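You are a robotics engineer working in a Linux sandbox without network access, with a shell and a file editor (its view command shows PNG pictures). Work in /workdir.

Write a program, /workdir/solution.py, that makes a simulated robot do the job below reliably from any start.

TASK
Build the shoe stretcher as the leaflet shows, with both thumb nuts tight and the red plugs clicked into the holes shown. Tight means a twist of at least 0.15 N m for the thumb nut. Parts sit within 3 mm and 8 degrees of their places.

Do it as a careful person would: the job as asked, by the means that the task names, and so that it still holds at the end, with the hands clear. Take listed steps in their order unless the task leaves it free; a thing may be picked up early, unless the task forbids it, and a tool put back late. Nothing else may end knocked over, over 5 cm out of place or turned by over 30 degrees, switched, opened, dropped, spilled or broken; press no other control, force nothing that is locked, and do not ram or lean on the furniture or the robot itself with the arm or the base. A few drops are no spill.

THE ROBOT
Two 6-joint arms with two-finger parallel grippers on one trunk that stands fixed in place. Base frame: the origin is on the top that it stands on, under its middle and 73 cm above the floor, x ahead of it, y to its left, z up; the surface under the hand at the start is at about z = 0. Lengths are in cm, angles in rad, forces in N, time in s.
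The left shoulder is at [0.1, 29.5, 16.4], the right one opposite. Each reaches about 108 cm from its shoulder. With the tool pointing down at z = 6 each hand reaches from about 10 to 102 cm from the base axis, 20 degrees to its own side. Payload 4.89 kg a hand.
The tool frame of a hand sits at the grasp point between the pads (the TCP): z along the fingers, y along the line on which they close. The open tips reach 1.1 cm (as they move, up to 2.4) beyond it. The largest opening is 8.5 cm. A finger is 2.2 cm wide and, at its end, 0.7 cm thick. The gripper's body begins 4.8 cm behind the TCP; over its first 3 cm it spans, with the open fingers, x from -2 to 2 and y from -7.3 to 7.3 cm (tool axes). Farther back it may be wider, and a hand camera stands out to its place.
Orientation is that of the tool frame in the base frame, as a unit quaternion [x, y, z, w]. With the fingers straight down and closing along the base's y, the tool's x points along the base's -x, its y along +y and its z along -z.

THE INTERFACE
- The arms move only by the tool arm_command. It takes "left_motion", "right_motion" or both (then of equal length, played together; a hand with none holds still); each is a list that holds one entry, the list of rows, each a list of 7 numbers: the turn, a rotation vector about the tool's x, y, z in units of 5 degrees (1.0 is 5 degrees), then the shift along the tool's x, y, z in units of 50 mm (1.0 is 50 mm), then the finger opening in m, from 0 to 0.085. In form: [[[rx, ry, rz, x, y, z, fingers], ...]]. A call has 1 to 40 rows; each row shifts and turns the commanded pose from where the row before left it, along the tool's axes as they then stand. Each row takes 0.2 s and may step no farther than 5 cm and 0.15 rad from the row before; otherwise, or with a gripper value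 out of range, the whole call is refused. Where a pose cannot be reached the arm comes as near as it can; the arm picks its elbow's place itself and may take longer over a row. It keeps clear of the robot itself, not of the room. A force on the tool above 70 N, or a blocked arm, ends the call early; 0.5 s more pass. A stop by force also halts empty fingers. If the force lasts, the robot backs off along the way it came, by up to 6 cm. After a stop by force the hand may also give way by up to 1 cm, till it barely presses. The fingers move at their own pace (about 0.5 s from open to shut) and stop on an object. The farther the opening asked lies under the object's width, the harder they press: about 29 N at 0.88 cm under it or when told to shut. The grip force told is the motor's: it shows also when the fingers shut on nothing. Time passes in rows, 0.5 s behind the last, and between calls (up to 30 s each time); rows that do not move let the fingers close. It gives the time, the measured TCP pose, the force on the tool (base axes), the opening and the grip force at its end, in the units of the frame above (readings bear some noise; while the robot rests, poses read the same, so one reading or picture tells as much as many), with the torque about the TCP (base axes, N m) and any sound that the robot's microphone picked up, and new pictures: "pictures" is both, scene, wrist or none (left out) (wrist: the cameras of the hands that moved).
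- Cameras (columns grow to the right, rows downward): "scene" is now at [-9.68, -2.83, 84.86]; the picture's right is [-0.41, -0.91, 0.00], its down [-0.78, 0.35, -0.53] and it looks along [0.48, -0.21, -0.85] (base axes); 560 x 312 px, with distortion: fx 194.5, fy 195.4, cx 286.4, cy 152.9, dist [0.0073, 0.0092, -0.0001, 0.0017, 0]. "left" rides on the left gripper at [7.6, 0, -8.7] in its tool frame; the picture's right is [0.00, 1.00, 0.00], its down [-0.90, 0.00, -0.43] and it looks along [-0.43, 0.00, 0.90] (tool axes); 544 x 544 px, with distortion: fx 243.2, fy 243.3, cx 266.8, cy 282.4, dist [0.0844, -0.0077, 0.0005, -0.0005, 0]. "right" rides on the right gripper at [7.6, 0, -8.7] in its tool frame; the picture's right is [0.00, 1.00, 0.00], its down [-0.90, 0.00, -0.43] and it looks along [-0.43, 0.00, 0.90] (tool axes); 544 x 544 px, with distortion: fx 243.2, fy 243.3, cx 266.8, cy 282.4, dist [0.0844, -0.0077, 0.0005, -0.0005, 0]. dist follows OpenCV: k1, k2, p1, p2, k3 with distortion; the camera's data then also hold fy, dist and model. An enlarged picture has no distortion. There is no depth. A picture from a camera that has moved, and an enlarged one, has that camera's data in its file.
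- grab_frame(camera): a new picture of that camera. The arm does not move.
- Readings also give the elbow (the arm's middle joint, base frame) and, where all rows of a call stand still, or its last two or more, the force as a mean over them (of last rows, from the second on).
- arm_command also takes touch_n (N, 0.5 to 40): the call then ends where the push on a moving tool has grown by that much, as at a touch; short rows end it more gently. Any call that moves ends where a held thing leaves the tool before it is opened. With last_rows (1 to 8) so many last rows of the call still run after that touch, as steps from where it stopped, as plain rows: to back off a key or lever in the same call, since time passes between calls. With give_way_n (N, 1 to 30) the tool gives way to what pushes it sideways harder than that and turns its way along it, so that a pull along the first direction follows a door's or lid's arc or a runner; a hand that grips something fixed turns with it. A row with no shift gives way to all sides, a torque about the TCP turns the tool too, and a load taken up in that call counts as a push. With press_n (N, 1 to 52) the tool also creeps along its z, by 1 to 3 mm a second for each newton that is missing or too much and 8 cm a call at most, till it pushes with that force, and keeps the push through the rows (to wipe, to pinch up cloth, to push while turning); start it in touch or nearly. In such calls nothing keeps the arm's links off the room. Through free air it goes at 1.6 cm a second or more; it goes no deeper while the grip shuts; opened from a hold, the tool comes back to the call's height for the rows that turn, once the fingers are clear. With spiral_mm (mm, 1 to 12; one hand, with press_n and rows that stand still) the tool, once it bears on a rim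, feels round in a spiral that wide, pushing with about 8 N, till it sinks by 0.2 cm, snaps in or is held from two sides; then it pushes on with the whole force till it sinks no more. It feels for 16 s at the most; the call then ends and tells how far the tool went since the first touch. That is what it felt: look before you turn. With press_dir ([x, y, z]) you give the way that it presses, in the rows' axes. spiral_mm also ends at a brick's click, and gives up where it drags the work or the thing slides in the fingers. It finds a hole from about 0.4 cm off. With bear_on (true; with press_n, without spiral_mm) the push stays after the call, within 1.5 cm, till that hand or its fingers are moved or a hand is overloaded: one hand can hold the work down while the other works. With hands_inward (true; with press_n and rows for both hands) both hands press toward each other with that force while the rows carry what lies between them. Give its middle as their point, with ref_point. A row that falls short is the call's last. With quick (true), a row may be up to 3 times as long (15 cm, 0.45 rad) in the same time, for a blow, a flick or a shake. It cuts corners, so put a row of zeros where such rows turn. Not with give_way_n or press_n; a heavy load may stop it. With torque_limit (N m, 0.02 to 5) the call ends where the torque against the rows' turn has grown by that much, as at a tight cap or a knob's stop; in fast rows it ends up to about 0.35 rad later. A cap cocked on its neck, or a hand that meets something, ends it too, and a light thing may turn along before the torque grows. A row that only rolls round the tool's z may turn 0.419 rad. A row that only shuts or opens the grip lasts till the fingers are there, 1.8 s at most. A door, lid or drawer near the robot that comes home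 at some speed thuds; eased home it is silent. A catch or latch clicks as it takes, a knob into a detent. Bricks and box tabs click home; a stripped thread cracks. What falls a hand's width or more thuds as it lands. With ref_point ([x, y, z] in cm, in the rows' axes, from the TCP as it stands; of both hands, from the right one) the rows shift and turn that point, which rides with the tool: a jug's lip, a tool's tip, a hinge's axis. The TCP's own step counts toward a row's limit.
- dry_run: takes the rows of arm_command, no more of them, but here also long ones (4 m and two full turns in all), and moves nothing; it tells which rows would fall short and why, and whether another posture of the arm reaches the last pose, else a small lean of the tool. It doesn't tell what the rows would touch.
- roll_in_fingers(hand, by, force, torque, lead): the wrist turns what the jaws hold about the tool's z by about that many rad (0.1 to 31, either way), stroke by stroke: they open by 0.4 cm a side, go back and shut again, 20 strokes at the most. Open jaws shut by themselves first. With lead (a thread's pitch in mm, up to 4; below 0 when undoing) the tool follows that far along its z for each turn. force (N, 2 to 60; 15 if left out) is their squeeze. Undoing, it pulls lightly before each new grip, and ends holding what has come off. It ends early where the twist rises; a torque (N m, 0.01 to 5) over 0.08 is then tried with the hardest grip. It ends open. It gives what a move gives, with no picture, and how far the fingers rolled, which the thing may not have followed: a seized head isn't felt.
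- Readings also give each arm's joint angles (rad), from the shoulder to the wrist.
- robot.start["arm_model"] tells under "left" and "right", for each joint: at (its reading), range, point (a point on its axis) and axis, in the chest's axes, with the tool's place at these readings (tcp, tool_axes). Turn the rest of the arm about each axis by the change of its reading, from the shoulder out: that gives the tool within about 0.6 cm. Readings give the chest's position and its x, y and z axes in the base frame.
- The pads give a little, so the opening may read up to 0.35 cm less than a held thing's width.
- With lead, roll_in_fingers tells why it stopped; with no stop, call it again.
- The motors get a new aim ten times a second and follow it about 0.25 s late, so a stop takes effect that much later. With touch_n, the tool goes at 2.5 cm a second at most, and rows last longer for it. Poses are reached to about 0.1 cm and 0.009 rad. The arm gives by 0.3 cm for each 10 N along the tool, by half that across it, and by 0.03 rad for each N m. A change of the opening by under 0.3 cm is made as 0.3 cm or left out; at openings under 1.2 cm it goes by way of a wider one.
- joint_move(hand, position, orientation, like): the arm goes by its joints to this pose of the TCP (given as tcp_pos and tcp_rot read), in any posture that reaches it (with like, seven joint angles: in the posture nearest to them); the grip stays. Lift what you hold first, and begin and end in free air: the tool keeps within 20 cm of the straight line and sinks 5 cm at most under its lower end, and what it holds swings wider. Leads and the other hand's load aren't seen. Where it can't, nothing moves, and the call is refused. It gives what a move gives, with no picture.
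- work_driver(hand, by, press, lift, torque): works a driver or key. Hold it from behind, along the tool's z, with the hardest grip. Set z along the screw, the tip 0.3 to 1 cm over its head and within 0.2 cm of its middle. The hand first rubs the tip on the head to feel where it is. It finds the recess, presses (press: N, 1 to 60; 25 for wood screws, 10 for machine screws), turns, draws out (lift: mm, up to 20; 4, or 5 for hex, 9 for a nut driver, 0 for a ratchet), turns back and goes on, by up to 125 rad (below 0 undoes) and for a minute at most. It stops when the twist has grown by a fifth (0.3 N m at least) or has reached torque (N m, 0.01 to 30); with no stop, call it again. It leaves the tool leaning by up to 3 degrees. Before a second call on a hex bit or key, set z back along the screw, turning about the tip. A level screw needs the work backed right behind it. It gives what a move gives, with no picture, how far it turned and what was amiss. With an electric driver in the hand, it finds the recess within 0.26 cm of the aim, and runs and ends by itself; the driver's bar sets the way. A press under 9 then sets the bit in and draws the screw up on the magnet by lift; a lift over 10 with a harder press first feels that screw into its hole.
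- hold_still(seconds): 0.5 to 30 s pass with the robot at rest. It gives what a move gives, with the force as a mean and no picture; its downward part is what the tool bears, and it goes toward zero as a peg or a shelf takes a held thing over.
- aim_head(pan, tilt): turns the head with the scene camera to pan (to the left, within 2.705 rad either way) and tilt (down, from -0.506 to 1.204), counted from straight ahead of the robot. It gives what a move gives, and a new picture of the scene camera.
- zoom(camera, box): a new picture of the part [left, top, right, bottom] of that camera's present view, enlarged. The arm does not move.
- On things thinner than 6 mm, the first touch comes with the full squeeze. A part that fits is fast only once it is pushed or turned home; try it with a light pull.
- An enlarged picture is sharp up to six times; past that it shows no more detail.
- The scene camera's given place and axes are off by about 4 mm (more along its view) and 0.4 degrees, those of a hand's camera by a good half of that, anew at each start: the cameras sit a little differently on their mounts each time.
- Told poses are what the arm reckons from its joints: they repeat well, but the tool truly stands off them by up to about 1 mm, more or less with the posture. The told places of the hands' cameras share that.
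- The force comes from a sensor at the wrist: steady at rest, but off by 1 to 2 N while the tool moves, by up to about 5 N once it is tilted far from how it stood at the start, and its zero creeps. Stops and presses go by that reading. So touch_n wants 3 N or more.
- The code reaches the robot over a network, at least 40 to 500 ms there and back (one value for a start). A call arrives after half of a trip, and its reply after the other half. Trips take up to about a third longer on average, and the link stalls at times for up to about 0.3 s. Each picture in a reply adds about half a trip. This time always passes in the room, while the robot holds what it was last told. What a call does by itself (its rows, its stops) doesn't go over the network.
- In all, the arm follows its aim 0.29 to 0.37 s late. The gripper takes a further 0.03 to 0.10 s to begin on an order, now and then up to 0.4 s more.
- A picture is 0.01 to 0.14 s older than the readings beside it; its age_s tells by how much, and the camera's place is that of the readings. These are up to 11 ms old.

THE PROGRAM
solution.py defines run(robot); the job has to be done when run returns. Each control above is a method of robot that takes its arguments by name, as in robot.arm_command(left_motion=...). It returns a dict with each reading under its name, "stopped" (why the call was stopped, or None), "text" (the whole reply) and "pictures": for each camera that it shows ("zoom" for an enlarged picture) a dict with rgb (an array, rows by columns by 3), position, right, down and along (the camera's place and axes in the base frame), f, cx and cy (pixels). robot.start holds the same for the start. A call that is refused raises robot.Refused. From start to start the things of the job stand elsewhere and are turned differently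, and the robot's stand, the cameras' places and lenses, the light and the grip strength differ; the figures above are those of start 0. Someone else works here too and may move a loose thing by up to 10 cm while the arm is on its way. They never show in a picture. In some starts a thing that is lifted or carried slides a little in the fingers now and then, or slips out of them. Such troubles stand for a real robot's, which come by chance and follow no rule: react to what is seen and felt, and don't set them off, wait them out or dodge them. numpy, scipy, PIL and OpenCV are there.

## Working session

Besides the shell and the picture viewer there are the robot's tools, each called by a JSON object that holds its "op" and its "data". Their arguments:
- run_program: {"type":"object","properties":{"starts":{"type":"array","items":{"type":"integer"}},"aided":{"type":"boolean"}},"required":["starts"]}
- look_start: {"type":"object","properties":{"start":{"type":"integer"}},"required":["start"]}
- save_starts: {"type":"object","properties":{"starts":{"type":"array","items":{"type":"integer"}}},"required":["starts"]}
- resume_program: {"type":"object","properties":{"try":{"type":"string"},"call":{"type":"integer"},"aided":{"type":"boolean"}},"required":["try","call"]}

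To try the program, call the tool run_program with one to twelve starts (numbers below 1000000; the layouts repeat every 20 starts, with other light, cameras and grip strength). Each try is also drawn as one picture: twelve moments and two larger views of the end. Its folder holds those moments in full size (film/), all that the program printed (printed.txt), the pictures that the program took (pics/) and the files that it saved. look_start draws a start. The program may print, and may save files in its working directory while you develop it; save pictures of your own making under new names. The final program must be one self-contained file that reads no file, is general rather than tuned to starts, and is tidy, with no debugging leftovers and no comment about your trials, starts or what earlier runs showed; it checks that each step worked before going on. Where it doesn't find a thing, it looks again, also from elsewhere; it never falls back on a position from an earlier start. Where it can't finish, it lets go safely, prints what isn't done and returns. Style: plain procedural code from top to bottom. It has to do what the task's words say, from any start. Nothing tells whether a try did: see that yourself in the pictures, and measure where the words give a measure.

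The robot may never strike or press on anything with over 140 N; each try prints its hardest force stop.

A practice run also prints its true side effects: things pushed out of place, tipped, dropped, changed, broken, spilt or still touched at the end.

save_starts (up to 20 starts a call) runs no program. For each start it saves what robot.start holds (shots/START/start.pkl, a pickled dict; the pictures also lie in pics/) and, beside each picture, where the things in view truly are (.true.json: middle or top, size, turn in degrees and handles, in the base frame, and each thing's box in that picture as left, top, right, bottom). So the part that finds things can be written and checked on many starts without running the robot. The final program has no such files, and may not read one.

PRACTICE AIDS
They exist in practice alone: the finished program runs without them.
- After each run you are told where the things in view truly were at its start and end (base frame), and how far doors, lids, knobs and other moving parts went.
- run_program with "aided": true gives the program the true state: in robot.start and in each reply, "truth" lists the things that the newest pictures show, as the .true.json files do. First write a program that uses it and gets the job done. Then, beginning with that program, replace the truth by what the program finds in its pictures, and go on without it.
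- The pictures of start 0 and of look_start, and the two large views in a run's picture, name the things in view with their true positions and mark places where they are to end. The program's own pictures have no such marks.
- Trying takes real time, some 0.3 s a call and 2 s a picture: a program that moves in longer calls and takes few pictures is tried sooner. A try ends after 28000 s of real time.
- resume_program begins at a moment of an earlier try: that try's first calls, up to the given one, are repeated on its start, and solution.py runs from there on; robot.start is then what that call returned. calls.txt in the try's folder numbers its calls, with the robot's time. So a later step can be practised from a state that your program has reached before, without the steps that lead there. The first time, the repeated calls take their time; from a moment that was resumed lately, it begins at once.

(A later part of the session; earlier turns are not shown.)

```bash
cd /workdir && cat src/30_motion.py src/40_fitting.py
```

```text
# ---------------------------------------------------------------- moving

HANDS = ("left", "right")
SIDE = {"left": 1, "right": -1}
TRAVEL_HEIGHT = 12.3
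job = Record()


class Trouble(Exception):
    """A step did not go as planned."""


class Unreachable(Trouble):
    """The hand that was asked cannot get there."""


def other(hand):
    return HANDS[hand == "left"]


def tool(hand):
    return frame(job.reading[hand + "_tcp_pos"], Rotation.from_quat(job.reading[hand + "_tcp_rot"]).as_matrix())


def width(hand):
    return job.reading[hand + "_grip_width"]


def pointing_down(position, yaw=0.0, pitch=0.0):
    """A tool pose; at yaw 0 the camera is on the robot's side, and pitch swings the fingers away from it."""
    return frame(position, turn(UP * yaw) @ turn([0, -pitch, 0]) @ DOWN)


def easy_yaw(hand, position):
    """The tool yaw at which the wrist stands in the middle of its range."""
    offset = np.asarray(position)[:2] - job.arm_base[hand]
    return np.arctan2(offset[1], offset[0]) + SIDE[hand] * np.arcsin(min(1, 13.4 / norm(offset)))


def lean_and_yaw(hand, pose):
    """A tool pose's lean from the vertical, and its yaw counted from the easy one."""
    lean = swing(UP, -pose[:3, 2])
    return lean, wrap(yaw_of(turn(-lean) @ pose[:3, :3] @ DOWN) - easy_yaw(hand, pose[:3, 3]))


def path(hand, goals, step, twist=0.135):
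    """Tool poses in even steps through the goals, turning the way that the wrist allows."""
    poses = [tool(hand)]
    for goal in goals:
        start = poses[-1]
        (lean, yaw), (end_lean, end_yaw) = lean_and_yaw(hand, start), lean_and_yaw(hand, goal)
        yaw += easy_yaw(hand, start[:3, 3])
        end_yaw += easy_yaw(hand, goal[:3, 3])
        if gap(start, goal)[0] < 15 and gap(start, goal)[1] < 0.2:
            end_yaw = yaw + wrap(end_yaw - yaw)
        count = int(max(gap(start, goal)[0] / step, np.hypot(norm(end_lean - lean), end_yaw - yaw) / twist)) + 1
        poses += [frame(start[:3, 3] + (goal[:3, 3] - start[:3, 3]) * share,
                        turn(lean + (end_lean - lean) * share) @ turn(UP * (yaw + (end_yaw - yaw) * share)) @ DOWN)
                  for share in np.arange(1, count + 1) / count]
    return poses


def rows_along(hand, poses):
    steps = [six(inv(a) @ b) for a, b in zip(poses, poses[1:])]
    return [[*map(float, step[3:] / np.radians(5)), *map(float, step[:3] / 5), float(job.opening[hand]) / 100]
            for step in steps]


def command(hand, rows, **options):
    """Plays rows on one arm; returns why it was stopped, if it was."""
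    for first in range(0, len(rows), 40):
        job.reading = job.robot.arm_command(**{hand + "_motion": [rows[first:first + 40]]}, **options)
        job.clicked |= "snap" in job.reading["text"]
        if job.reading["stopped"]:
            break
    check_loads()
    return job.reading["stopped"]


def still_rows(hand, count):
    return rows_along(hand, [np.eye(4)] * (count + 1))


def move(hand, *goals, step=4.0, **options):
    return command(hand, rows_along(hand, path(hand, goals, step)) + still_rows(hand, 2), **options)


def settle(hand, goal, step=4.0, within=0.11):
    """Moves to a pose in free air and corrects what the arm is off by."""
    for _ in range(3):
        if move(hand, goal, step=step):
            raise Trouble(f"the {hand} arm was stopped: {job.reading['stopped']}")
        distance, angle = gap(tool(hand), goal)
        if distance < within and angle < within / 11:
            return
    if distance > 0.3 + within or angle > 0.05:
        raise Trouble(f"the {hand} arm falls short")


def creep(hand, shift):
    """Shifts the tool across its axis by less than the arm's smallest step: slightly turned out, straight back."""
    x, y, _ = shift @ tool(hand)[:3, :3]
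    angle = min(np.hypot(x, y) / 0.8, 0.14)
    out, turned = frame(0.8 * unit(np.array([y, -x, 0]))), flat([0, 0, 0], angle)
    aside = turned @ out @ inv(turned)
    command(hand, rows_along(hand, [np.eye(4), turned, turned @ out, aside, aside @ inv(out)]) + still_rows(hand, 3))


def slide(hand, shift, step, **options):
    """Moves the tool along a straight line from where it is."""
    count = int(norm(shift) / step - 1e-6) + 1
    poses = [shifted(tool(hand), shift * k / count) for k in range(count + 1)]
    return command(hand, rows_along(hand, poses) + still_rows(hand, 2), **options)


def set_fingers(hand, opening):
    job.opening[hand] = float(np.clip(opening, 0, 8.5))
    command(hand, still_rows(hand, 1))


def lift(hand):
    if tool(hand)[2, 3] < TRAVEL_HEIGHT - 0.5:
        slide(hand, UP * (TRAVEL_HEIGHT - tool(hand)[2, 3]), 1.5)


def sink(hand, depth):
    """Lowers the tool by up to depth, until something holds it up for good."""
    goal = tool(hand)[2, 3] - depth
    while (start := tool(hand)[2, 3]) > goal + 0.05:
        if not slide(hand, UP * (goal - start), 0.15, touch_n=4) or start - tool(hand)[2, 3] < 0.3:
            return


def passing_height(hand, pose):
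    """The height at which the tool, turned as in that pose, passes over all parts with what it holds."""
    points = gripper_model(0, True).corners
    if load := job.load[hand]:
        points = np.vstack([points, apply(load.pose, model_of(load.name).corners)])
    tops = [apply(place, model_of(name).corners)[:, 2].max() for name, place in job.poses.items()]
    return max(TRAVEL_HEIGHT, max(tops, default=0) + 1.3 - (points @ pose[2, :3]).min())


def route(hand, start, goal):
    """Way points up, across and down."""
    if norm(start[:2, 3] - goal[:2, 3]) < 1.5 and gap(start, goal)[1] < 0.2:
        return [goal]
    height = max(passing_height(hand, start), passing_height(hand, goal))
    return [at_height(start, max(height, start[2, 3])), at_height(goal, max(height, goal[2, 3])), goal]


def travel(hand, goal):
    if move(hand, *route(hand, tool(hand), goal), step=2.5 if job.load[hand] else 4.0):
        raise Trouble(f"the {hand} arm was stopped: {job.reading['stopped']}")
    if gap(tool(hand), goal)[0] > 0.4:
        settle(hand, goal, within=0.4)


def lower(hand, goal):
    """Travels to a pose among the things, feeling its way on the last stretch."""
    travel(hand, at_height(goal, max(TRAVEL_HEIGHT, goal[2, 3])))
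    if move(hand, goal, step=0.5, touch_n=8):
        raise Trouble(f"the {hand} hand met something on its way down")


def rest_pose(hand):
    """High up and turned inward, where the arm leaves the whole board to the other one."""
    return pointing_down([41, SIDE[hand] * 18, 63])


def park(hand):
    """Takes a hand out of the way; by its joints where the arm is too cramped for the straight way."""
    goal = rest_pose(hand)
    if gap(tool(hand), goal)[0] < 3:
        return
    with suppress(Trouble):
        return travel(hand, goal)
    job.reading = job.robot.joint_move(hand=hand, position=goal[:3, 3].tolist(),
                                       orientation=Rotation.from_matrix(goal[:3, :3]).as_quat().tolist(),
                                       like=list(job.robot.start[hand + "_joint angles"]))


def arm_outline(hand, pose, opening):
    """Outer points of the gripper, the camera and, with a margin, the wrist."""
    wrist = apply(pose, [0, 0, -24])
    outward = turn(UP * easy_yaw(hand, wrist))[:, 1]
    bend = wrist - 10 * unit(np.cross(pose[:3, 2], outward))
    return np.vstack([apply(pose, gripper_model(opening, True).corners),
                      around([wrist, bend, bend + 13 * SIDE[hand] * outward], 9)])


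def floor_gap(points, rim=1.0):
    """How high the points stay over the table and the board, whose blue top is taken with a rim that wide."""
    on_board = (np.abs(apply(inv(job.board), points)[:, :2]) < job.board_size + rim).all(1)
    return (points[:, 2] - BOARD_TOP * on_board).min()


def keeps_clear(hand, pose, opening=2.0):
    """Whether the hand at that pose stays off the leaflet and the table."""
    points = arm_outline(hand, pose, opening)
    return floor_gap(points) > -0.5 and depth_in(LEAFLET.planes[0], apply(inv(job.leaflet), points)).max() < -1.5


def can_reach(hand, *poses):
    """Whether the hand can travel to the poses, one after the other."""
    goals, start = [], tool(hand)
    for pose in poses:
        goals += route(hand, start, pose)
        start = pose
    if any(abs(lean_and_yaw(hand, pose)[1]) > 2.9 for pose in poses):
        return False
    if not all(keeps_clear(hand, pose) for pose in path(hand, goals, 8, 0.4)[1:]):
        return False
    rows = rows_along(hand, path(hand, goals, 60, 1.0))
    return "fall short" not in job.robot.dry_run(**{hand + "_motion": [rows]})["text"]


def first_in_reach(hand, poses):
    for pose in poses:
        if can_reach(hand, pose):
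            return pose
    raise Unreachable(f"the {hand} hand cannot get to its work")


# ---------------------------------------------------------------- fitting models to pictures

# The logarithms of red against blue, and of green against both, for BLUE, WOOD, BRASS, GREY and RED.
SHADES = np.array([(-0.5, 0.02), (0.55, 0.07), (1.0, 0.3), (0.0, 0.01), (1.0, -0.3)], np.float32)


def told_camera(picture):
    axes = np.column_stack([picture["right"], picture["down"], picture["along"]])
    return frame(picture["position"], Rotation.from_matrix(axes).as_matrix())


def camera(view):
    return view.told @ job.camera_error[view.hand]


def project(view, points):
    seen = apply(inv(camera(view)), points)
    return seen[..., :2] / np.maximum(seen[..., 2:], 0.1) * view.f + view.centre


def sample(image, pixels):
    table = np.asarray(pixels, np.float32).reshape(len(pixels), -1, 2)
    values = cv2.remap(image, table[..., 0], table[..., 1], cv2.INTER_LINEAR, borderMode=cv2.BORDER_REPLICATE)
    return values.reshape(np.shape(pixels)[:-1] + image.shape[2:])


def photograph(hand, points=None):
    """An enlarged picture from a hand's camera that takes in the points, or all that it sees."""
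    lens = job.robot.start["pictures"][hand]
    size = np.array(lens["rgb"].shape[1::-1])
    middle, half = size / 2, size.min() / 2
    if points is not None:
        seen = apply(inv(tool(hand) @ job.mount[hand]), points)
        rays = seen[:, :2] / np.maximum(seen[:, 2:], 1)
        stretch = 1 + lens["dist"][0] * np.minimum((rays ** 2).sum(1, keepdims=True), 2)
        pixels = np.clip(rays * stretch * lens["f"] + [lens["cx"], lens["cy"]], 0, size)
        half = np.clip(np.ptp(pixels, axis=0).max() / 2, 46, half)
        middle = np.clip((pixels.min(0) + pixels.max(0)) / 2, half, size - half)
    reply = job.robot.zoom(camera=hand, box=[int(edge) for edge in (*(middle - half), *(middle + half))])
    return make_view(hand, reply["pictures"]["zoom"], tool(hand), width(hand))


def make_view(hand, picture, tool_pose, opening):
    """A picture with its camera, the gripper in front of it and how well each pixel agrees with each shade.

    The first picture of each camera tells its colour cast, from the blue board.
    """
    rgb = picture["rgb"].astype(np.float32)
    red, green, blue = np.log(cv2.GaussianBlur(rgb, (0, 0), 0.7) + 4).transpose(2, 0, 1)
    if hand not in job.cast:
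        warmth = cv2.blur(red - blue, (7, 7))
        job.cast[hand] = np.median(warmth[warmth < np.percentile(warmth, 4) + 0.12]) - SHADES[BLUE, 0]
    warmth, greenness = red - blue - job.cast[hand], green - (red + blue) / 2
    distance = np.array([((warmth - w) / 0.3) ** 2 + ((greenness - g) / 0.13) ** 2 for w, g in SHADES])
    likeness = np.exp(distance.min(0) - distance)
    return Record(hand=hand, told=told_camera(picture), tool=tool_pose, gripper=gripper_model(opening),
                  f=picture["f"], centre=np.array([picture["cx"], picture["cy"]]), light=(red + green + blue) / 3,
                  soft=cv2.GaussianBlur(np.sqrt(rgb), (0, 0), 0.9), shades=np.float32(likeness / likeness.sum(0)))


def facing(hand, target, distance, yaw=0.0, slant=0.0, pitch=0.0):
    """The tool pose at which the camera sees the target from that far, along a line slanted from the vertical."""
    pose = pointing_down([0, 0, 0], yaw, pitch)
    sight = turn(UP * yaw) @ [np.sin(slant), 0, -np.cos(slant)]
    return shifted(pose, target - distance * sight - apply(pose, job.mount[hand][:3, 3]))


def in_sight(view, points, blockers=()):
    """Which points lie in the picture and are hidden neither by the gripper nor by the blockers (model, pose)."""
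    pixels, eye = project(view, points), camera(view)[:3, 3]
    clear = ((pixels > 6) & (pixels < np.array(view.light.shape[::-1]) - 7)).all(1)
    points = points + 0.3 * unit(eye - points)
    for model, pose in [(view.gripper, view.tool), *blockers]:
        back = inv(pose)
        clear[clear] = ~hidden(apply(back, points[clear]), apply(back, eye), model, 0.08)
    return clear


def visible_edges(view, model, pose, blockers):
    eye = apply(inv(pose), camera(view)[:3, 3])
    first, second = ((eye - model.point) * model.n1).sum(1), ((eye - model.point) * model.n2).sum(1)
    chosen = np.flatnonzero((first * second < 0) | (model.sharp & (first > 0) & (second > 0)))
    chosen = chosen[~hidden(model.point[chosen], eye, model)]
    return chosen[in_sight(view, apply(pose, model.point[chosen]), blockers)]


def scan_edges(view, model, pose, chosen, reach, pivot):
    """The picture's contrast along a line across each chosen edge, and how the edge moves with the pose."""
    eye = camera(view)
    points = apply(pose, model.point[chosen])
    pixels = project(view, points)
    pixel = (points - eye[:3, 3]) @ eye[:3, 2] / view.f
    along = project(view, points + 0.01 * model.tangent[chosen] @ pose[:3, :3].T) - pixels
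    weight = model.weight[chosen] * norm(along, axis=1) * pixel / 0.01
    along = unit(along)
    across = along[:, ::-1] * [1, -1]
    span = int(np.clip(reach / np.median(pixel), 3, 60))
    steps = np.arange(-span - 1, span + 2)
    profile = sum(sample(view.soft, (pixels + along * k)[:, None] + across[:, None] * steps[:, None])
                  for k in (-1.5, 0, 1.5)) / 3
    direction = across @ eye[:3, :2].T - (across * (pixels - view.centre)).sum(1, keepdims=True) / view.f * eye[:3, 2]
    direction = direction @ pivot[:3, :3]
    return Record(contrast=norm(profile[:, 2:] - profile[:, :-2], axis=2), span=span, pixel=pixel, weight=weight,
                  slopes=np.hstack([direction, np.cross(apply(inv(pivot), points), direction)]))


def best_guess(scans, limits):
    """Of many small changes of the pose, the one that puts the edges on most contrast."""
    changes = np.vstack([np.zeros(6), np.random.default_rng(0).normal(size=(1500, 6)) * limits / 2])
    score = 0
    for scan in scans:
        contrast = cv2.GaussianBlur(scan.contrast.clip(max=1.2), (0, 1), max(0.5, 0.04 / np.median(scan.pixel)))
        steps = (changes @ scan.slopes.T / scan.pixel).round().astype(int).clip(-scan.span, scan.span)
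        score += contrast[np.arange(len(contrast)), steps + scan.span] @ scan.weight
    return changes[score.argmax()]


def nearest_edges(scan):
    """How far each edge lies from the likeliest peak of contrast, and how far that peak is to be trusted."""
    before, here, after = scan.contrast[:, :-2], scan.contrast[:, 1:-1], scan.contrast[:, 2:]
    steps, peaks = np.arange(1 - scan.span, scan.span), (here >= before) & (here >= after)
    best = np.arange(len(here)), (np.sqrt(here) * peaks * np.exp(-(steps / scan.span) ** 2)).argmax(1)
    before, here, after = before[best], here[best], after[best]
    between = np.clip((before - after) / np.minimum(2 * (before + after) - 4 * here, -1e-6), -0.5, 0.5)
    return (steps[best[1]] + between) * scan.pixel, np.clip(here - 0.3, 0, 1) * peaks[best]


def least_change(scans, reach, firmness, pull):
    """The change of the pose that lays the edges on their peaks, and the share of them that it brings there."""
    offset, trust = np.hstack([nearest_edges(scan) for scan in scans])
    slopes, weight, pixel = map(np.concatenate, zip(*((scan.slopes, scan.weight, scan.pixel) for scan in scans)))
    change = np.zeros(6)
    for _ in range(5):
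        vote = weight * trust / (0.06 * (1 + ((offset - slopes @ change) / (0.35 * reach + 0.2 * pixel)) ** 2)) ** 2
        change = np.linalg.solve(slopes.T @ (slopes * vote[:, None]) + np.diag(firmness),
                                 slopes.T @ (vote * offset) + firmness * pull)
    match = np.exp(-((offset - slopes @ change) / (0.05 + 0.5 * pixel)) ** 2)
    return change, (weight * trust * match).sum() / max(weight.sum(), 10)


def fit(model, expected, views, spread, blockers=(), reach=0.6, pivot=None):
    """Moves a pose, by about reach at most, until the model's edges lie on those of the pictures.

    spread tells how far it is likely to be from the expected pose, along and about the pivot's axes.
    Returns the pose and the share of its visible edges that were found in place.
    """
    pivot = flat(apply(expected, model.middle), yaw_of(expected)) if pivot is None else pivot
    pose, spread, corners = expected, np.array(spread, float), apply(inv(pivot) @ expected, model.corners)
    levers = np.r_[1, 1, 1, [norm(np.delete(corners, axis, 1), axis=1).max() / 0.7 for axis in range(3)]]
    stages = [(True, radius) for radius in (reach, reach / 2.5) if radius > 0.2]
    for coarse, radius in stages + [(False, min(reach, radius)) for radius in (0.25, 0.15, 0.1)]:
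        chosen = [(view, visible_edges(view, model, pose, blockers)) for view in views]
        scans = [scan_edges(view, model, pose, edges, radius * (1.3 if coarse else 1), pivot)
                 for view, edges in chosen if len(edges) > 5]
        if not scans:
            return pose, 0.0
        if coarse:
            change = best_guess(scans, np.minimum(2 * spread, radius / levers))
        else:
            change, share = least_change(scans, radius, spread ** -2, six(inv(pivot) @ expected @ inv(pose) @ pivot))
        pose = pivot @ nudge(change) @ inv(pivot) @ pose
    return pose, share


def calibrate(hand, sightings):
    """Finds how the camera really sits on the hand from (view, pose) sightings of one thing at rest."""
    start = sightings[0][1]

    def misfit(unknowns):
        error, true = nudge(unknowns[:6]), start @ nudge(unknowns[6:])
        terms = [unknowns[:6] / [0.3, 0.3, 0.3, 0.004, 0.004, 0.004], [(true[2, 3] - BOARD_TOP) / 0.08]]
        for view, pose in sightings:
            pose = view.told @ error @ inv(camera(view)) @ pose
            off = apply(pose, [0, 0, 3]) - apply(true, [0, 0, 3])
            sight = unit(pose[:3, 3] - view.told[:3, 3])
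            terms += [(off - 0.5 * sight * (off @ sight)) / 0.04, six(inv(true) @ pose)[3:] / 0.005]
        return np.concatenate(terms)

    result = least_squares(misfit, np.zeros(12), loss="soft_l1", f_scale=2)
    job.camera_error[hand] = nudge(result.x[:6])
    return start @ nudge(result.x[6:]), np.abs(result.fun).max()
```

```bash
cd /workdir && cat src/50_search.py src/60_parts.py
```

```text
# ---------------------------------------------------------------- searching pictures

CELL = 0.3


def grid(centre, cells):
    """Points on the table, so many cells to each side of a centre."""
    xs, ys = (middle + CELL * np.arange(-count, count + 1) for middle, count in zip(centre, cells))
    return np.dstack(np.meshgrid(xs, ys, [0], indexing="ij"))


def laid_out(view, image, ground):
    """What a picture shows at the points of a grid."""
    return cv2.remap(image, project(view, ground).astype(np.float32), None, cv2.INTER_LINEAR, borderValue=0)


def expected_shades(view, known):
    """For each pixel, the shade of the known thing (model, pose) or gripper that shows there, else -1."""
    image, eye = np.full(view.light.shape, -1, np.int16), camera(view)
    solids = [(apply(pose, points), shade) for model, pose in [(view.gripper, view.tool), *known]
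              for points, shade, _ in model.solids]
    for points, shade in sorted(solids, key=lambda solid: solid[0][:, 2].max()):
        points = cut(points, eye[:3, 2], eye[:3, 3] @ eye[:3, 2] + 1)
        if len(points):
            outline = cv2.convexHull(project(view, points).round().astype(np.int32))
            cv2.polylines(cv2.fillConvexPoly(image, outline, shade), [outline], True, shade, 3)
    return image


def largest_patch(views, shade, ground):
    """Those points of a grid that make up the largest patch of one shade."""
    seen = np.max([laid_out(view, view.shades[shade] * (expected_shades(view, []) < 0), ground) for view in views], 0)
    mask = cv2.morphologyEx(np.uint8(seen > 0.6), cv2.MORPH_OPEN, np.ones((5, 5)))
    filled = cv2.morphologyEx(mask, cv2.MORPH_CLOSE, np.ones((15, 15)))
    count, labels, sizes, _ = cv2.connectedComponentsWithStats(filled)
    if count < 2 or sizes[1:, 4].max() * CELL ** 2 < 60:
        raise Trouble("the board or the leaflet is not in sight")
    return ground[(labels == 1 + sizes[1:, 4].argmax()) & (mask > 0)]


def find_board(views):
    """The board's pose (x away from the robot) and half its depth and width."""
    points = largest_patch(views, BLUE, grid([34, 0], [113, 220]) + UP * BOARD_TOP)
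    centre, _, angle = cv2.minAreaRect(points[:, :2].astype(np.float32))
    pose = flat([*centre, 0], wrap(4 * np.radians(angle)) / 4)
    return pose, np.abs(apply(inv(pose), points)[:, :2]).max(0)


def find_leaflet(views):
    """The middle of the foot of the leaflet, which stands behind the board and faces the robot."""
    points = largest_patch(views, GREY, grid(apply(job.board, [job.board_size[0] + 5, 0, 0]), [15, 140]))
    front = np.percentile(points[:, 0], 4)
    foot = points[points[:, 0] < front + 2]
    return frame([front, (foot[:, 1].min() + foot[:, 1].max()) / 2, 0])


def clues(view, known):
    """Maps of the shades and, last, of small dark spots, without what wide surfaces or the known things explain."""
    maps, expected = view.shades.copy(), expected_shades(view, known)
    span = int(1.3 * view.f / camera(view)[2, 3]) | 1
    for shade, size, share in [(WOOD, 7, 0.55), (GREY, 4, 0.9)]:
        expanse = cv2.morphologyEx(cv2.blur(maps[shade], (5, 5)), cv2.MORPH_OPEN, np.ones((size * span, size * span)))
        maps[shade] *= 1 - share * expanse
    for shade, image in enumerate(maps):
        image[expected == shade] *= 0.15
    spots = np.min([cv2.morphologyEx(view.light, cv2.MORPH_BLACKHAT, np.uint8(line)) for line in
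                    (np.ones((1, span)), np.ones((span, 1)), np.eye(span), np.eye(span)[::-1])], axis=0)
    spots = cv2.dilate(np.clip(spots / 0.4, 0, 1), np.ones((3, 3)))
    return np.concatenate([maps, [spots]]) * (expected != ANY)


def guesses(views, known, model, groups, centre, cells, count):
    """Where around a centre a model covers most of its shades, and its holes dark spots: (cover, pose).

    Each group lists poses to be shifted over the table, and gives count guesses at most.
    """
    maps, rim = [clues(view, known) for view in views], int(model.radius / CELL) + 2
    ground, wider = grid(centre, cells), grid(centre, np.add(cells, rim))
    chosen, (rows, columns, _) = np.random.default_rng(0).permutation(len(model.skin))[:70], ground.shape

    @cache
    def layer(shade, height):
        return sum(laid_out(view, clue[shade], wider + UP * height) for view, clue in zip(views, maps)) / len(views)

    def peaks(pose):
        holes = [hole for hole, _, side in model.holes if side * pose[2, 2] > 0.6]
        points, middle = apply(pose, np.vstack([model.skin[chosen], *holes])), apply(pose, model.middle) * [1, 1, 0]
        weights = np.array([2 / len(chosen)] * len(chosen) + [1 / len(holes) for _ in holes])
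        steps = ((points - middle) / CELL).round().astype(int) + rim
        shades, heights = [*model.shade[chosen], *[-1] * len(holes)], (points[:, 2] * 2).round() / 2
        cover = np.zeros((rows, columns), np.float32)
        for shade, height, weight, (row, column, _) in zip(shades, heights, weights / weights.sum(), steps):
            cv2.scaleAdd(layer(shade, height)[row:row + rows, column:column + columns], weight, cover, cover)
        top = (cover == cv2.dilate(cover, np.ones((7, 7)))) & (cover > 0.4)
        values, spots = cover[top], ground[top]
        return [(values[k], shifted(pose, spots[k] - middle)) for k in np.argsort(-values)[:count]]

    found = []
    for group in groups:
        kept = []
        for cover, pose in best_first(guess for pose in group for guess in peaks(pose)):
            gaps = (gap(pose @ frame(model.middle), taken @ frame(model.middle)) for _, taken in kept)
            if len(kept) < count and all(distance > 1.5 or angle > 0.4 for distance, angle in gaps):
                kept.append((cover, pose))
        found += kept
    return found


def best_first(scored):
    return sorted(scored, key=lambda entry: -entry[0])


def shade_match(view, model, pose, blockers=()):
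    """How well the picture shows a model's shades at that pose, and the share of it that is in sight."""
    points, eye = apply(pose, model.skin), apply(inv(pose), camera(view)[:3, 3])
    facing_us = np.flatnonzero((unit(eye - model.skin) * model.skin_normal).sum(1) > 0.3)
    facing_us = facing_us[~hidden(model.skin[facing_us], eye, model)]
    seen = facing_us[in_sight(view, points[facing_us], blockers)]
    if len(seen) < 3:
        return 0.0, 0.0
    column, row = project(view, points[seen]).round().astype(int).T
    return view.shades[model.shade[seen], row, column].mean(), len(seen) / len(facing_us)


# ---------------------------------------------------------------- keeping track of the parts

def tipped(pitch, roll=0.0):
    return frame(rotation=turn([0, pitch, 0]) @ turn([roll, 0, 0]))


def tilts(pitches, rolls=(0,)):
    return [tipped(pitch, roll) for pitch, roll in product(pitches, rolls)]


def half_kind(side):
    return Record(width=3.9, contact=(4.9, side * 0.35, 1.9), depth=0.65, yaws=(0, np.pi), steepest=0.3,
                  symmetry=1, turns=48, level=BOARD_TOP,
                  rests=[*tilts([0], [0, side * np.pi / 2, -side * np.pi / 2]), tipped(0.17, np.pi)],
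                  tilts=tilts(np.linspace(-0.36, 0.36, 5), np.arange(-7, 9) * np.pi / 8),
                  lead_in=0.0, entry=STUD_TOP - SEAT, home=1.1, swerve=side * 0.018)


# Gripping: the width between the fingers, the spot that they grip, how far the tips reach past it, the tool's yaws
#   and how far it may lean on the part.
# Searching: how many turns about its axis leave the part the same, in how many steps of a turn it is searched for,
#   how high its lowest point lies at first, how it can rest on the board (best first), how it may lie on other parts.
# Fitting: the height of the spot that enters first, the heights over the seat at which that spot meets its
#   counterpart and at which the part may be let go, and by how much it is turned out to pass the brass wedge.
KINDS = {
    "spindle": Record(width=0.72, contact=(-4.5, 0, 1.56), depth=0.96, yaws=(0, np.pi), steepest=0.55,
                      symmetry=1, turns=96, level=BOARD_TOP, rests=tilts([0], [0, 1.45, -1.45]),
                      tilts=tilts([-0.1, 0, 0.1], np.arange(-5, 6) * np.pi / 8)),
    "left half": half_kind(1),
    "right half": half_kind(-1),
    "plate": Record(width=2.8, contact=(0, 0, 0.15), depth=0.5, yaws=(np.pi / 2,), steepest=0.3,
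                    symmetry=2, turns=24, level=1.7, rests=tilts([0]),
                    tilts=tilts(np.arange(-3, 5) * np.pi / 8, np.arange(6) * 0.28),
                    lead_in=0.0, entry=STUD_TOP - SEAT - HUMP, home=0.7, swerve=0),
    "nut": Record(width=2.3, contact=(0, 0, 0.95), depth=0.4, yaws=(0,), steepest=0.3,
                  symmetry=12, turns=18, level=BOARD_TOP, rests=tilts([0, 0.73, np.pi / 2, np.pi]),
                  tilts=tilts(np.linspace(0, np.pi, 11)),
                  lead_in=0.0, entry=STUD_TOP - SEAT - HUMP - PLATE_THICK, home=0.78, swerve=0),
    "heel": Record(width=5.2, contact=(-0.2, 0, 2.4), depth=0.8, yaws=(0, np.pi), steepest=0.55,
                   symmetry=1, turns=18, level=BOARD_TOP,
                   rests=tilts([0, np.pi / 2]) + tilts([0], [np.pi / 2, -np.pi / 2, np.pi]),
                   tilts=tilts(np.arange(-3, 4) * 0.45, np.arange(-6, 8) * np.pi / 7),
                   lead_in=2.2, entry=HEEL_PIN_TOP - SEAT, home=0.3, swerve=0),
    "plug": Record(width=1.7, contact=(0, 0, 0.5), depth=0.28, yaws=(0,), steepest=0.55,
                   symmetry=12, turns=18, level=1.9, rests=tilts([0.98, np.pi / 2, 2.05, np.pi]),
                   tilts=tilts(np.linspace(0, np.pi, 11)),
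                   lead_in=-PLUG_PIN, entry=PLUG_PIN, home=0.62, swerve=0),
    "block": Record(symmetry=2, turns=48, level=BOARD_TOP)}
RESTING = [1, 1, 0.015, 0.015, 0.015, 0.2]
LYING = [1, 1, 0.2, 0.02, 0.02, 0.2]
ANYHOW = [1, 1, 0.6, 0.2, 0.2, 0.3]
SEATED = [0.1, 0.1, 0.4, 0.04, 0.04, 0.05]
IN_HAND = [0.15, 0.1, 0.7, 0.03, 0.06, 0.08]
HEIGHTS = range(7)
LIKELY, SURE = 0.33, 0.42
LOOKOUTS = [(42, 27, 30, 0), (39, 16, 33, 0), (38, 40, 24, 0.6), (30, 14, 24, -0.8)]


def kind_of(name):
    return KINDS[name.rstrip(" 0123456789")]


def model_of(name):
    return job.stretcher if name == "spindle" else MODELS[name.rstrip(" 0123456789")]


def is_round(name):
    return kind_of(name).symmetry > 2


def things(*left_out):
    """Models and poses of all that is known to stand about, the leaflet first."""
    parts = [(model_of(name), pose) for name, pose in job.poses.items() if name not in left_out]
    return [(LEAFLET, job.leaflet), *parts]


def add_to_stretcher(name, seat):
    """From now on the part is seen and avoided as one with the spindle."""
    whole, part = job.stretcher, model_of(name)
    job.stretcher = shape(whole.solids + [(apply(seat, points), *looks) for points, *looks in part.solids],
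                          whole.holes + [(apply(seat, centre), *size) for centre, *size in part.holes])
    job.seats[name] = seat
    del job.poses[name]


def lose(name):
    """From now on the part has to be searched for, first near where it was."""
    if name in job.poses:
        job.last_seen[name] = middle_of(name, job.poses.pop(name))


def twins(name, pose):
    """The poses in which a part looks and fits the same."""
    count = kind_of(name).symmetry
    return [pose @ flat([0, 0, 0], 2 * np.pi * k / count) for k in range(count)]


def middle_of(name, pose):
    return apply(pose, model_of(name).middle)


def nearer_hand(point):
    return HANDS[int(point[1] < 0)]


def resting(name, pose, level=BOARD_TOP):
    """A pose lowered or raised until the part's lowest point lies at that level."""
    return above(pose, level - apply(pose, model_of(name).corners)[:, 2].min())


def level_off(name, pose):
    """Takes the small errors out of the pose of a part that stands level, and turns a tipped round part to suit."""
    centre, axis = middle_of(name, pose), pose[:3, 2]
    if abs(axis[2]) > np.cos(0.2 if is_round(name) else 0.07):
        pose = frame(centre, turn(swing(axis, UP * np.sign(axis[2])))) @ frame(-centre) @ pose
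    elif is_round(name):
        pose = pose @ flat([0, 0, 0], np.arctan2(-pose[2, 1], -pose[2, 0]))
    return resting(name, pose) if gap(pose, resting(name, pose))[0] < 0.25 else pose


def room(pose, opening, *left_out):
    """How far a gripper at that pose stays from the parts about."""
    gripper, depths = gripper_model(opening, True), [-10.0]
    for model, place in things(*left_out)[1:]:
        points = apply(inv(pose) @ place, np.vstack([model.point, model.skin]))
        points, corners = points[norm(points, axis=1) < 18], apply(inv(place) @ pose, gripper.corners)
        if len(points):
            depths += [depth_in(planes, points).max() for planes in gripper.planes]
            depths += [depth_in(planes, corners).max() for planes in model.planes]
    return -max(depths)


def close_up(hand, name, pose, margin=1.0):
    return photograph(hand, around(apply(pose, model_of(name).corners), margin))


def judge(views, name, pose, spread, reach=0.9, others=()):
    """Fits a part to pictures. Gives a score from 0 to 1 for how surely they show it, and its pose."""
    model, known = model_of(name), [*things(name), *others]
    pose, quality = fit(model, pose, views, spread, known, reach)
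    match, seen = np.transpose([shade_match(view, model, pose, known) for view in views])
    return quality * np.sqrt(match @ seen / max(seen.sum(), len(views) / 2)), pose


def search(views, name, attitudes, levels, spread, near=None, each=6):
    """Where pictures may show a part, near a point or anywhere about the board: (score, pose), best first.

    So many guesses are followed up for each attitude.
    """
    kind = kind_of(name)
    groups = [[resting(name, flat([0, 0, 0], 2 * np.pi * k / kind.turns) @ attitude, level) for level in levels
               for k in range(kind.turns // (kind.symmetry if abs(attitude[2, 2]) > 0.99 else 1))]
              for attitude in attitudes]
    centre, extent = (job.board[:3, 3] + [3, 0, 0], job.board_size + [12, 15]) if near is None else (near, [3.0, 3.0])
    found = guesses(views, things(name), model_of(name), groups, centre, np.divide(extent, CELL).astype(int), each)
    found = [(0.0, cover, pose) for cover, pose in found]
    for kept in (len(found), len(found) // 12 + 2, 2):
        judged = [(cover, *judge(views, name, pose, spread)) for _, cover, pose in found[:kept]]
        found = best_first([(score * np.sqrt(cover), cover, pose) for cover, score, pose in judged] + found[kept:])
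    return [(score, pose) for score, _, pose in found]


def distinct(name, found, places):
    """Those of the found poses that are not yet among the places; each is added to them."""
    for score, pose in found:
        if score > 0.08 and all(norm(middle_of(name, pose) - place) > 2.5 for place in places):
            places.append(middle_of(name, pose))
            yield pose


def pick_out(views, name):
    """Searches the hands' present wide pictures for a part that stands as at first, and notes where it is."""
    upright = name, [np.eye(4)], [kind_of(name).level], LYING
    found, view = max(((search([view], *upright), view) for view in views),
                      key=lambda result: result[0][0][0] if result[0] else 0)
    for rough in islice(distinct(name, found, []), 3):
        for score, pose in search([close_up(view.hand, name, rough, 2.5)], *upright, middle_of(name, rough))[:1]:
            if score > SURE:
                job.poses[name] = resting(name, level_off(name, pose), kind_of(name).level)
                return


def lookout(hand, x, y, height, yaw):
    return pointing_down([x, SIDE[hand] * y, height], SIDE[hand] * yaw, -0.3)


def survey(names):
    """Finds the board, the leaflet and as many of the parts as both hands see from over the board."""
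    views, job.poses = [], {}
    for hand in HANDS:
        move(hand, *route(hand, tool(hand), lookout(hand, *LOOKOUTS[0])))
    for hand in HANDS:
        travel(hand, lookout(hand, *LOOKOUTS[job.retries % 2]))
        views.append(photograph(hand))
    job.board, job.board_size = find_board(views)
    job.leaflet = find_leaflet(views)
    for name in names:
        pick_out(views, name)


def viewpoint(hand, point, turn_by, slant, pitch=0.0):
    """A tool pose that looks at a point from near."""
    pose = facing(hand, point, 21, easy_yaw(hand, point) + turn_by, slant, pitch)
    return at_height(pose, max(pose[2, 3], TRAVEL_HEIGHT))


def look_round(hand, name, pose):
    """Brings a hand's camera to one clear view of a part after another; yields the hand at each."""
    point, sights = middle_of(name, pose), []
    park(other(hand))
    for slant, turn_by in product((0, 0.45, -0.3, 0.65), (0, 1.2, -1.2, 2.4, -2.4)):
        goal = viewpoint(hand, point, turn_by, slant)
        eye = (goal @ job.mount[hand])[:3, 3]
        sight = unit(eye - point)
        if all(sight @ earlier < 0.93 for earlier in sights) and not any(
                hidden(apply(inv(place), [point + sight]), apply(inv(place), eye), model)[0]
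                for model, place in things(name)) and can_reach(hand, goal):
            travel(hand, goal)
            sights.append(sight)
            yield hand


def best_pose(views, name, point):
    """The score and pose of a part near a point; other attitudes are tried where none of its rests fits well."""
    kind, best = kind_of(name), (0.0, None)
    for attitudes, each in [([np.eye(4), *kind.rests], 16), (kind.tilts, 500 // len(kind.tilts))]:
        for score, pose in search(views, name, attitudes, HEIGHTS, ANYHOW, point, min(each, 16)):
            sunk = min(0, floor_gap(apply(pose, model_of(name).corners), -0.3) + 0.15)
            best = best_first([best, (score * np.exp(-(sunk / 0.35) ** 2), pose)])[0]
        if best[0] > 0.55:
            break
    return best


def make_out(name, rough):
    """Looks from three sides at a place where a part may lie in any way. Gives the best score and pose."""
    nearer = nearer_hand(point := middle_of(name, rough))
    stops = chain(look_round(nearer, name, rough), look_round(other(nearer), name, rough))
    views = [close_up(hand, name, rough, 2.5) for hand in islice(stops, 3)]
    return best_pose(views, name, point) if len(views) > 1 else (0.0, None)


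def take_stock(view):
    """Checks the known things against a wide picture, and searches it for those that are no longer in their places."""
    for name, pose in list(job.poses.items()):
        match, seen = shade_match(view, model_of(name), pose, things(name))
        if name == "spindle" and seen > 0.3:
            score, pose = judge([close_up(view.hand, name, pose)], name, pose, RESTING)
            if score > SURE:
                job.poses[name] = level_off(name, pose)
            else:
                pick_out([view], name)
        elif seen > 0.7 and match < 0.35:
            lose(name)
            pick_out([view], name)


def find(name):
    """Looks for a part until it is found: from over where it was last, then from other places."""
    places, tried = [(hand, lookout(hand, *numbers)) for numbers in LOOKOUTS for hand in HANDS], []
    if (last := job.last_seen.get(name)) is not None:
        places.sort(key=lambda place: norm(place[1][:2, 3] - last[:2]))
        over = np.clip(last + [10, 0, 0], [34, -36, 22], [44, 36, 22])
        places.insert(0, (nearer_hand(last), pointing_down(over, 0, -0.3)))
    best = LIKELY, None
    for hand, place in places:
        views = []
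        park(other(hand))
        for pose in (shifted(place, [0, aside, 0]) for aside in (6, -6)):
            if can_reach(hand, pose):
                travel(hand, pose)
                views.append(photograph(hand))
                take_stock(views[-1])
        found = search(views, name, [np.eye(4), *kind_of(name).rests], HEIGHTS, ANYHOW) if views else []
        for rough in islice(distinct(name, found, tried), 2):
            best = best_first([best, make_out(name, rough)])[0]
            if best[0] > SURE:
                break
        if best[0] > SURE:
            break
    if best[1] is None:
        raise Trouble(f"the {name} is nowhere to be seen")
    job.poses[name] = level_off(name, best[1])


def pose_of(name):
    if name not in job.poses:
        find(name)
    return job.poses[name]


def inspect(hand, name):
    """Measures a part from above, searching for it anew where it has moved. Gives the picture."""
    for _ in range(3):
        if not next(look_round(hand, name, pose_of(name)), None):
            raise Unreachable(f"the {hand} hand cannot look at the {name}")
        view = close_up(hand, name, job.poses[name], 2.0)
        score, pose = judge([view], name, job.poses[name], RESTING)
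        if score > LIKELY:
            job.poses[name] = level_off(name, pose)
            return view
        lose(name)
    raise Trouble(f"the {name} cannot be made out")


def tune_camera(hand):
    """Looks at the spindle from several sides to learn how the camera sits on the hand."""
    survey(["spindle"])
    if "spindle" not in job.poses:
        raise Trouble("the spindle is not in sight")
    pose, views = job.poses["spindle"], []
    park(other(hand))
    for angles in [(0.3, 0.1, 0), (0.9, 0.1, -0.4), (1.8, 0.2, 0), (0, 0.5, 0.35), (-0.9, 0.1, -0.4), (-1.8, 0.2, 0),
                   (-2.5, 0.2, 0), (2.5, 0.2, 0), (0, -0.2, -0.4), (1.2, 0.5, 0.3), (-1.2, 0.5, 0.3)]:
        goal = viewpoint(hand, apply(pose, [0, 0, 3]), *angles)
        if len(views) < 6 and room(goal, job.opening[hand]) > 1 and can_reach(hand, goal):
            travel(hand, goal)
            views.append(close_up(hand, "spindle", pose, 1.4))
    for reach in (1.1, 0.2):
        fits = [fit(job.stretcher, pose, [view], [1, 1, 0.4, 0.02, 0.02, 0.05], reach=reach) for view in views]
        sightings = [(view, seen) for view, (seen, quality) in zip(views, fits) if quality > 0.5]
        if len(sightings) < 4:
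            raise Trouble("the spindle was seen from too few sides")
        pose, misfit = calibrate(hand, sightings)
    if misfit > 4 + job.retries:
        job.camera_error[hand] = np.eye(4)
        raise Trouble("the views of the spindle do not agree")


def plug_marks(view):
    """The holes (side, number) that the leaflet's view from above marks red, if the picture shows that view."""
    sheet = np.dstack(np.meshgrid(np.arange(0, 16, 0.04), np.arange(-27, -3, 0.04), [0], indexing="ij"))
    pixels = project(view, apply(job.leaflet @ tipped(-np.pi / 3), sheet))
    ink = cv2.morphologyEx(sample(view.light, pixels), cv2.MORPH_BLACKHAT, np.ones((81, 81))) > 0.3
    wood, brass, red = (sample(view.shades[shade], pixels) for shade in (WOOD, BRASS, RED))
    holes = {(side, number): (x, side * (STUD_Y + y)) for side in (1, -1) for number, (x, y) in enumerate(PLUG_HOLES)}
    count, labels = cv2.connectedComponents(np.uint8(ink | (wood + brass + red > 0.5)))
    for label in range(1, count):
        points, marked = sheet[labels == label][:, :2], (labels == label) & (red > 0.5)
        if marked.sum() < 60 or not 6 < np.ptp(points[:, 1]) < 11:
            continue
        forward = np.linalg.svd(points - points.mean(0), full_matrices=False)[2][0]
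        forward *= np.sign((sheet[marked][:, :2].mean(0) - points.mean(0)) @ forward)
        axes = np.array([forward, [-forward[1], forward[0]]]).T
        low, high = (points @ axes).min(0), (points @ axes).max(0)
        _, _, sizes, centres = cv2.connectedComponentsWithStats(np.uint8(marked))
        dots = sample(np.float32(sheet[..., :2]), centres[1:][sizes[1:, 4] > 20]) @ axes
        dots = (dots - [high[0], (low[1] + high[1]) / 2]) * (TOE_X - BUTT_X) / (high[0] - low[0]) + [TOE_X, 0]
        marks = [hole for hole, place in holes.items() if norm(dots - place, axis=1).min() < 1.0]
        if len(marks) == len(dots) == 3:
            return sorted(marks, key=lambda hole: hole[1])
    return []


def read_leaflet():
    """Reads from the leaflet which holes take the three plugs."""
    target = apply(job.leaflet, DRAWING + [0, (0, -3, 3)[job.retries % 3], 0])
    for hand, distance, slant in [("right", 26, 0.96), ("right", 30, 0.8), ("left", 28, 0.9)]:
        park(other(hand))
        pose = facing(hand, target, distance, 0, slant, 0.7)
        if can_reach(hand, pose):
            travel(hand, pose)
            for margin in (8, 12):
                if marks := plug_marks(photograph(hand, around(target, margin))):
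                    return marks
    raise Trouble("the leaflet cannot be read")
```

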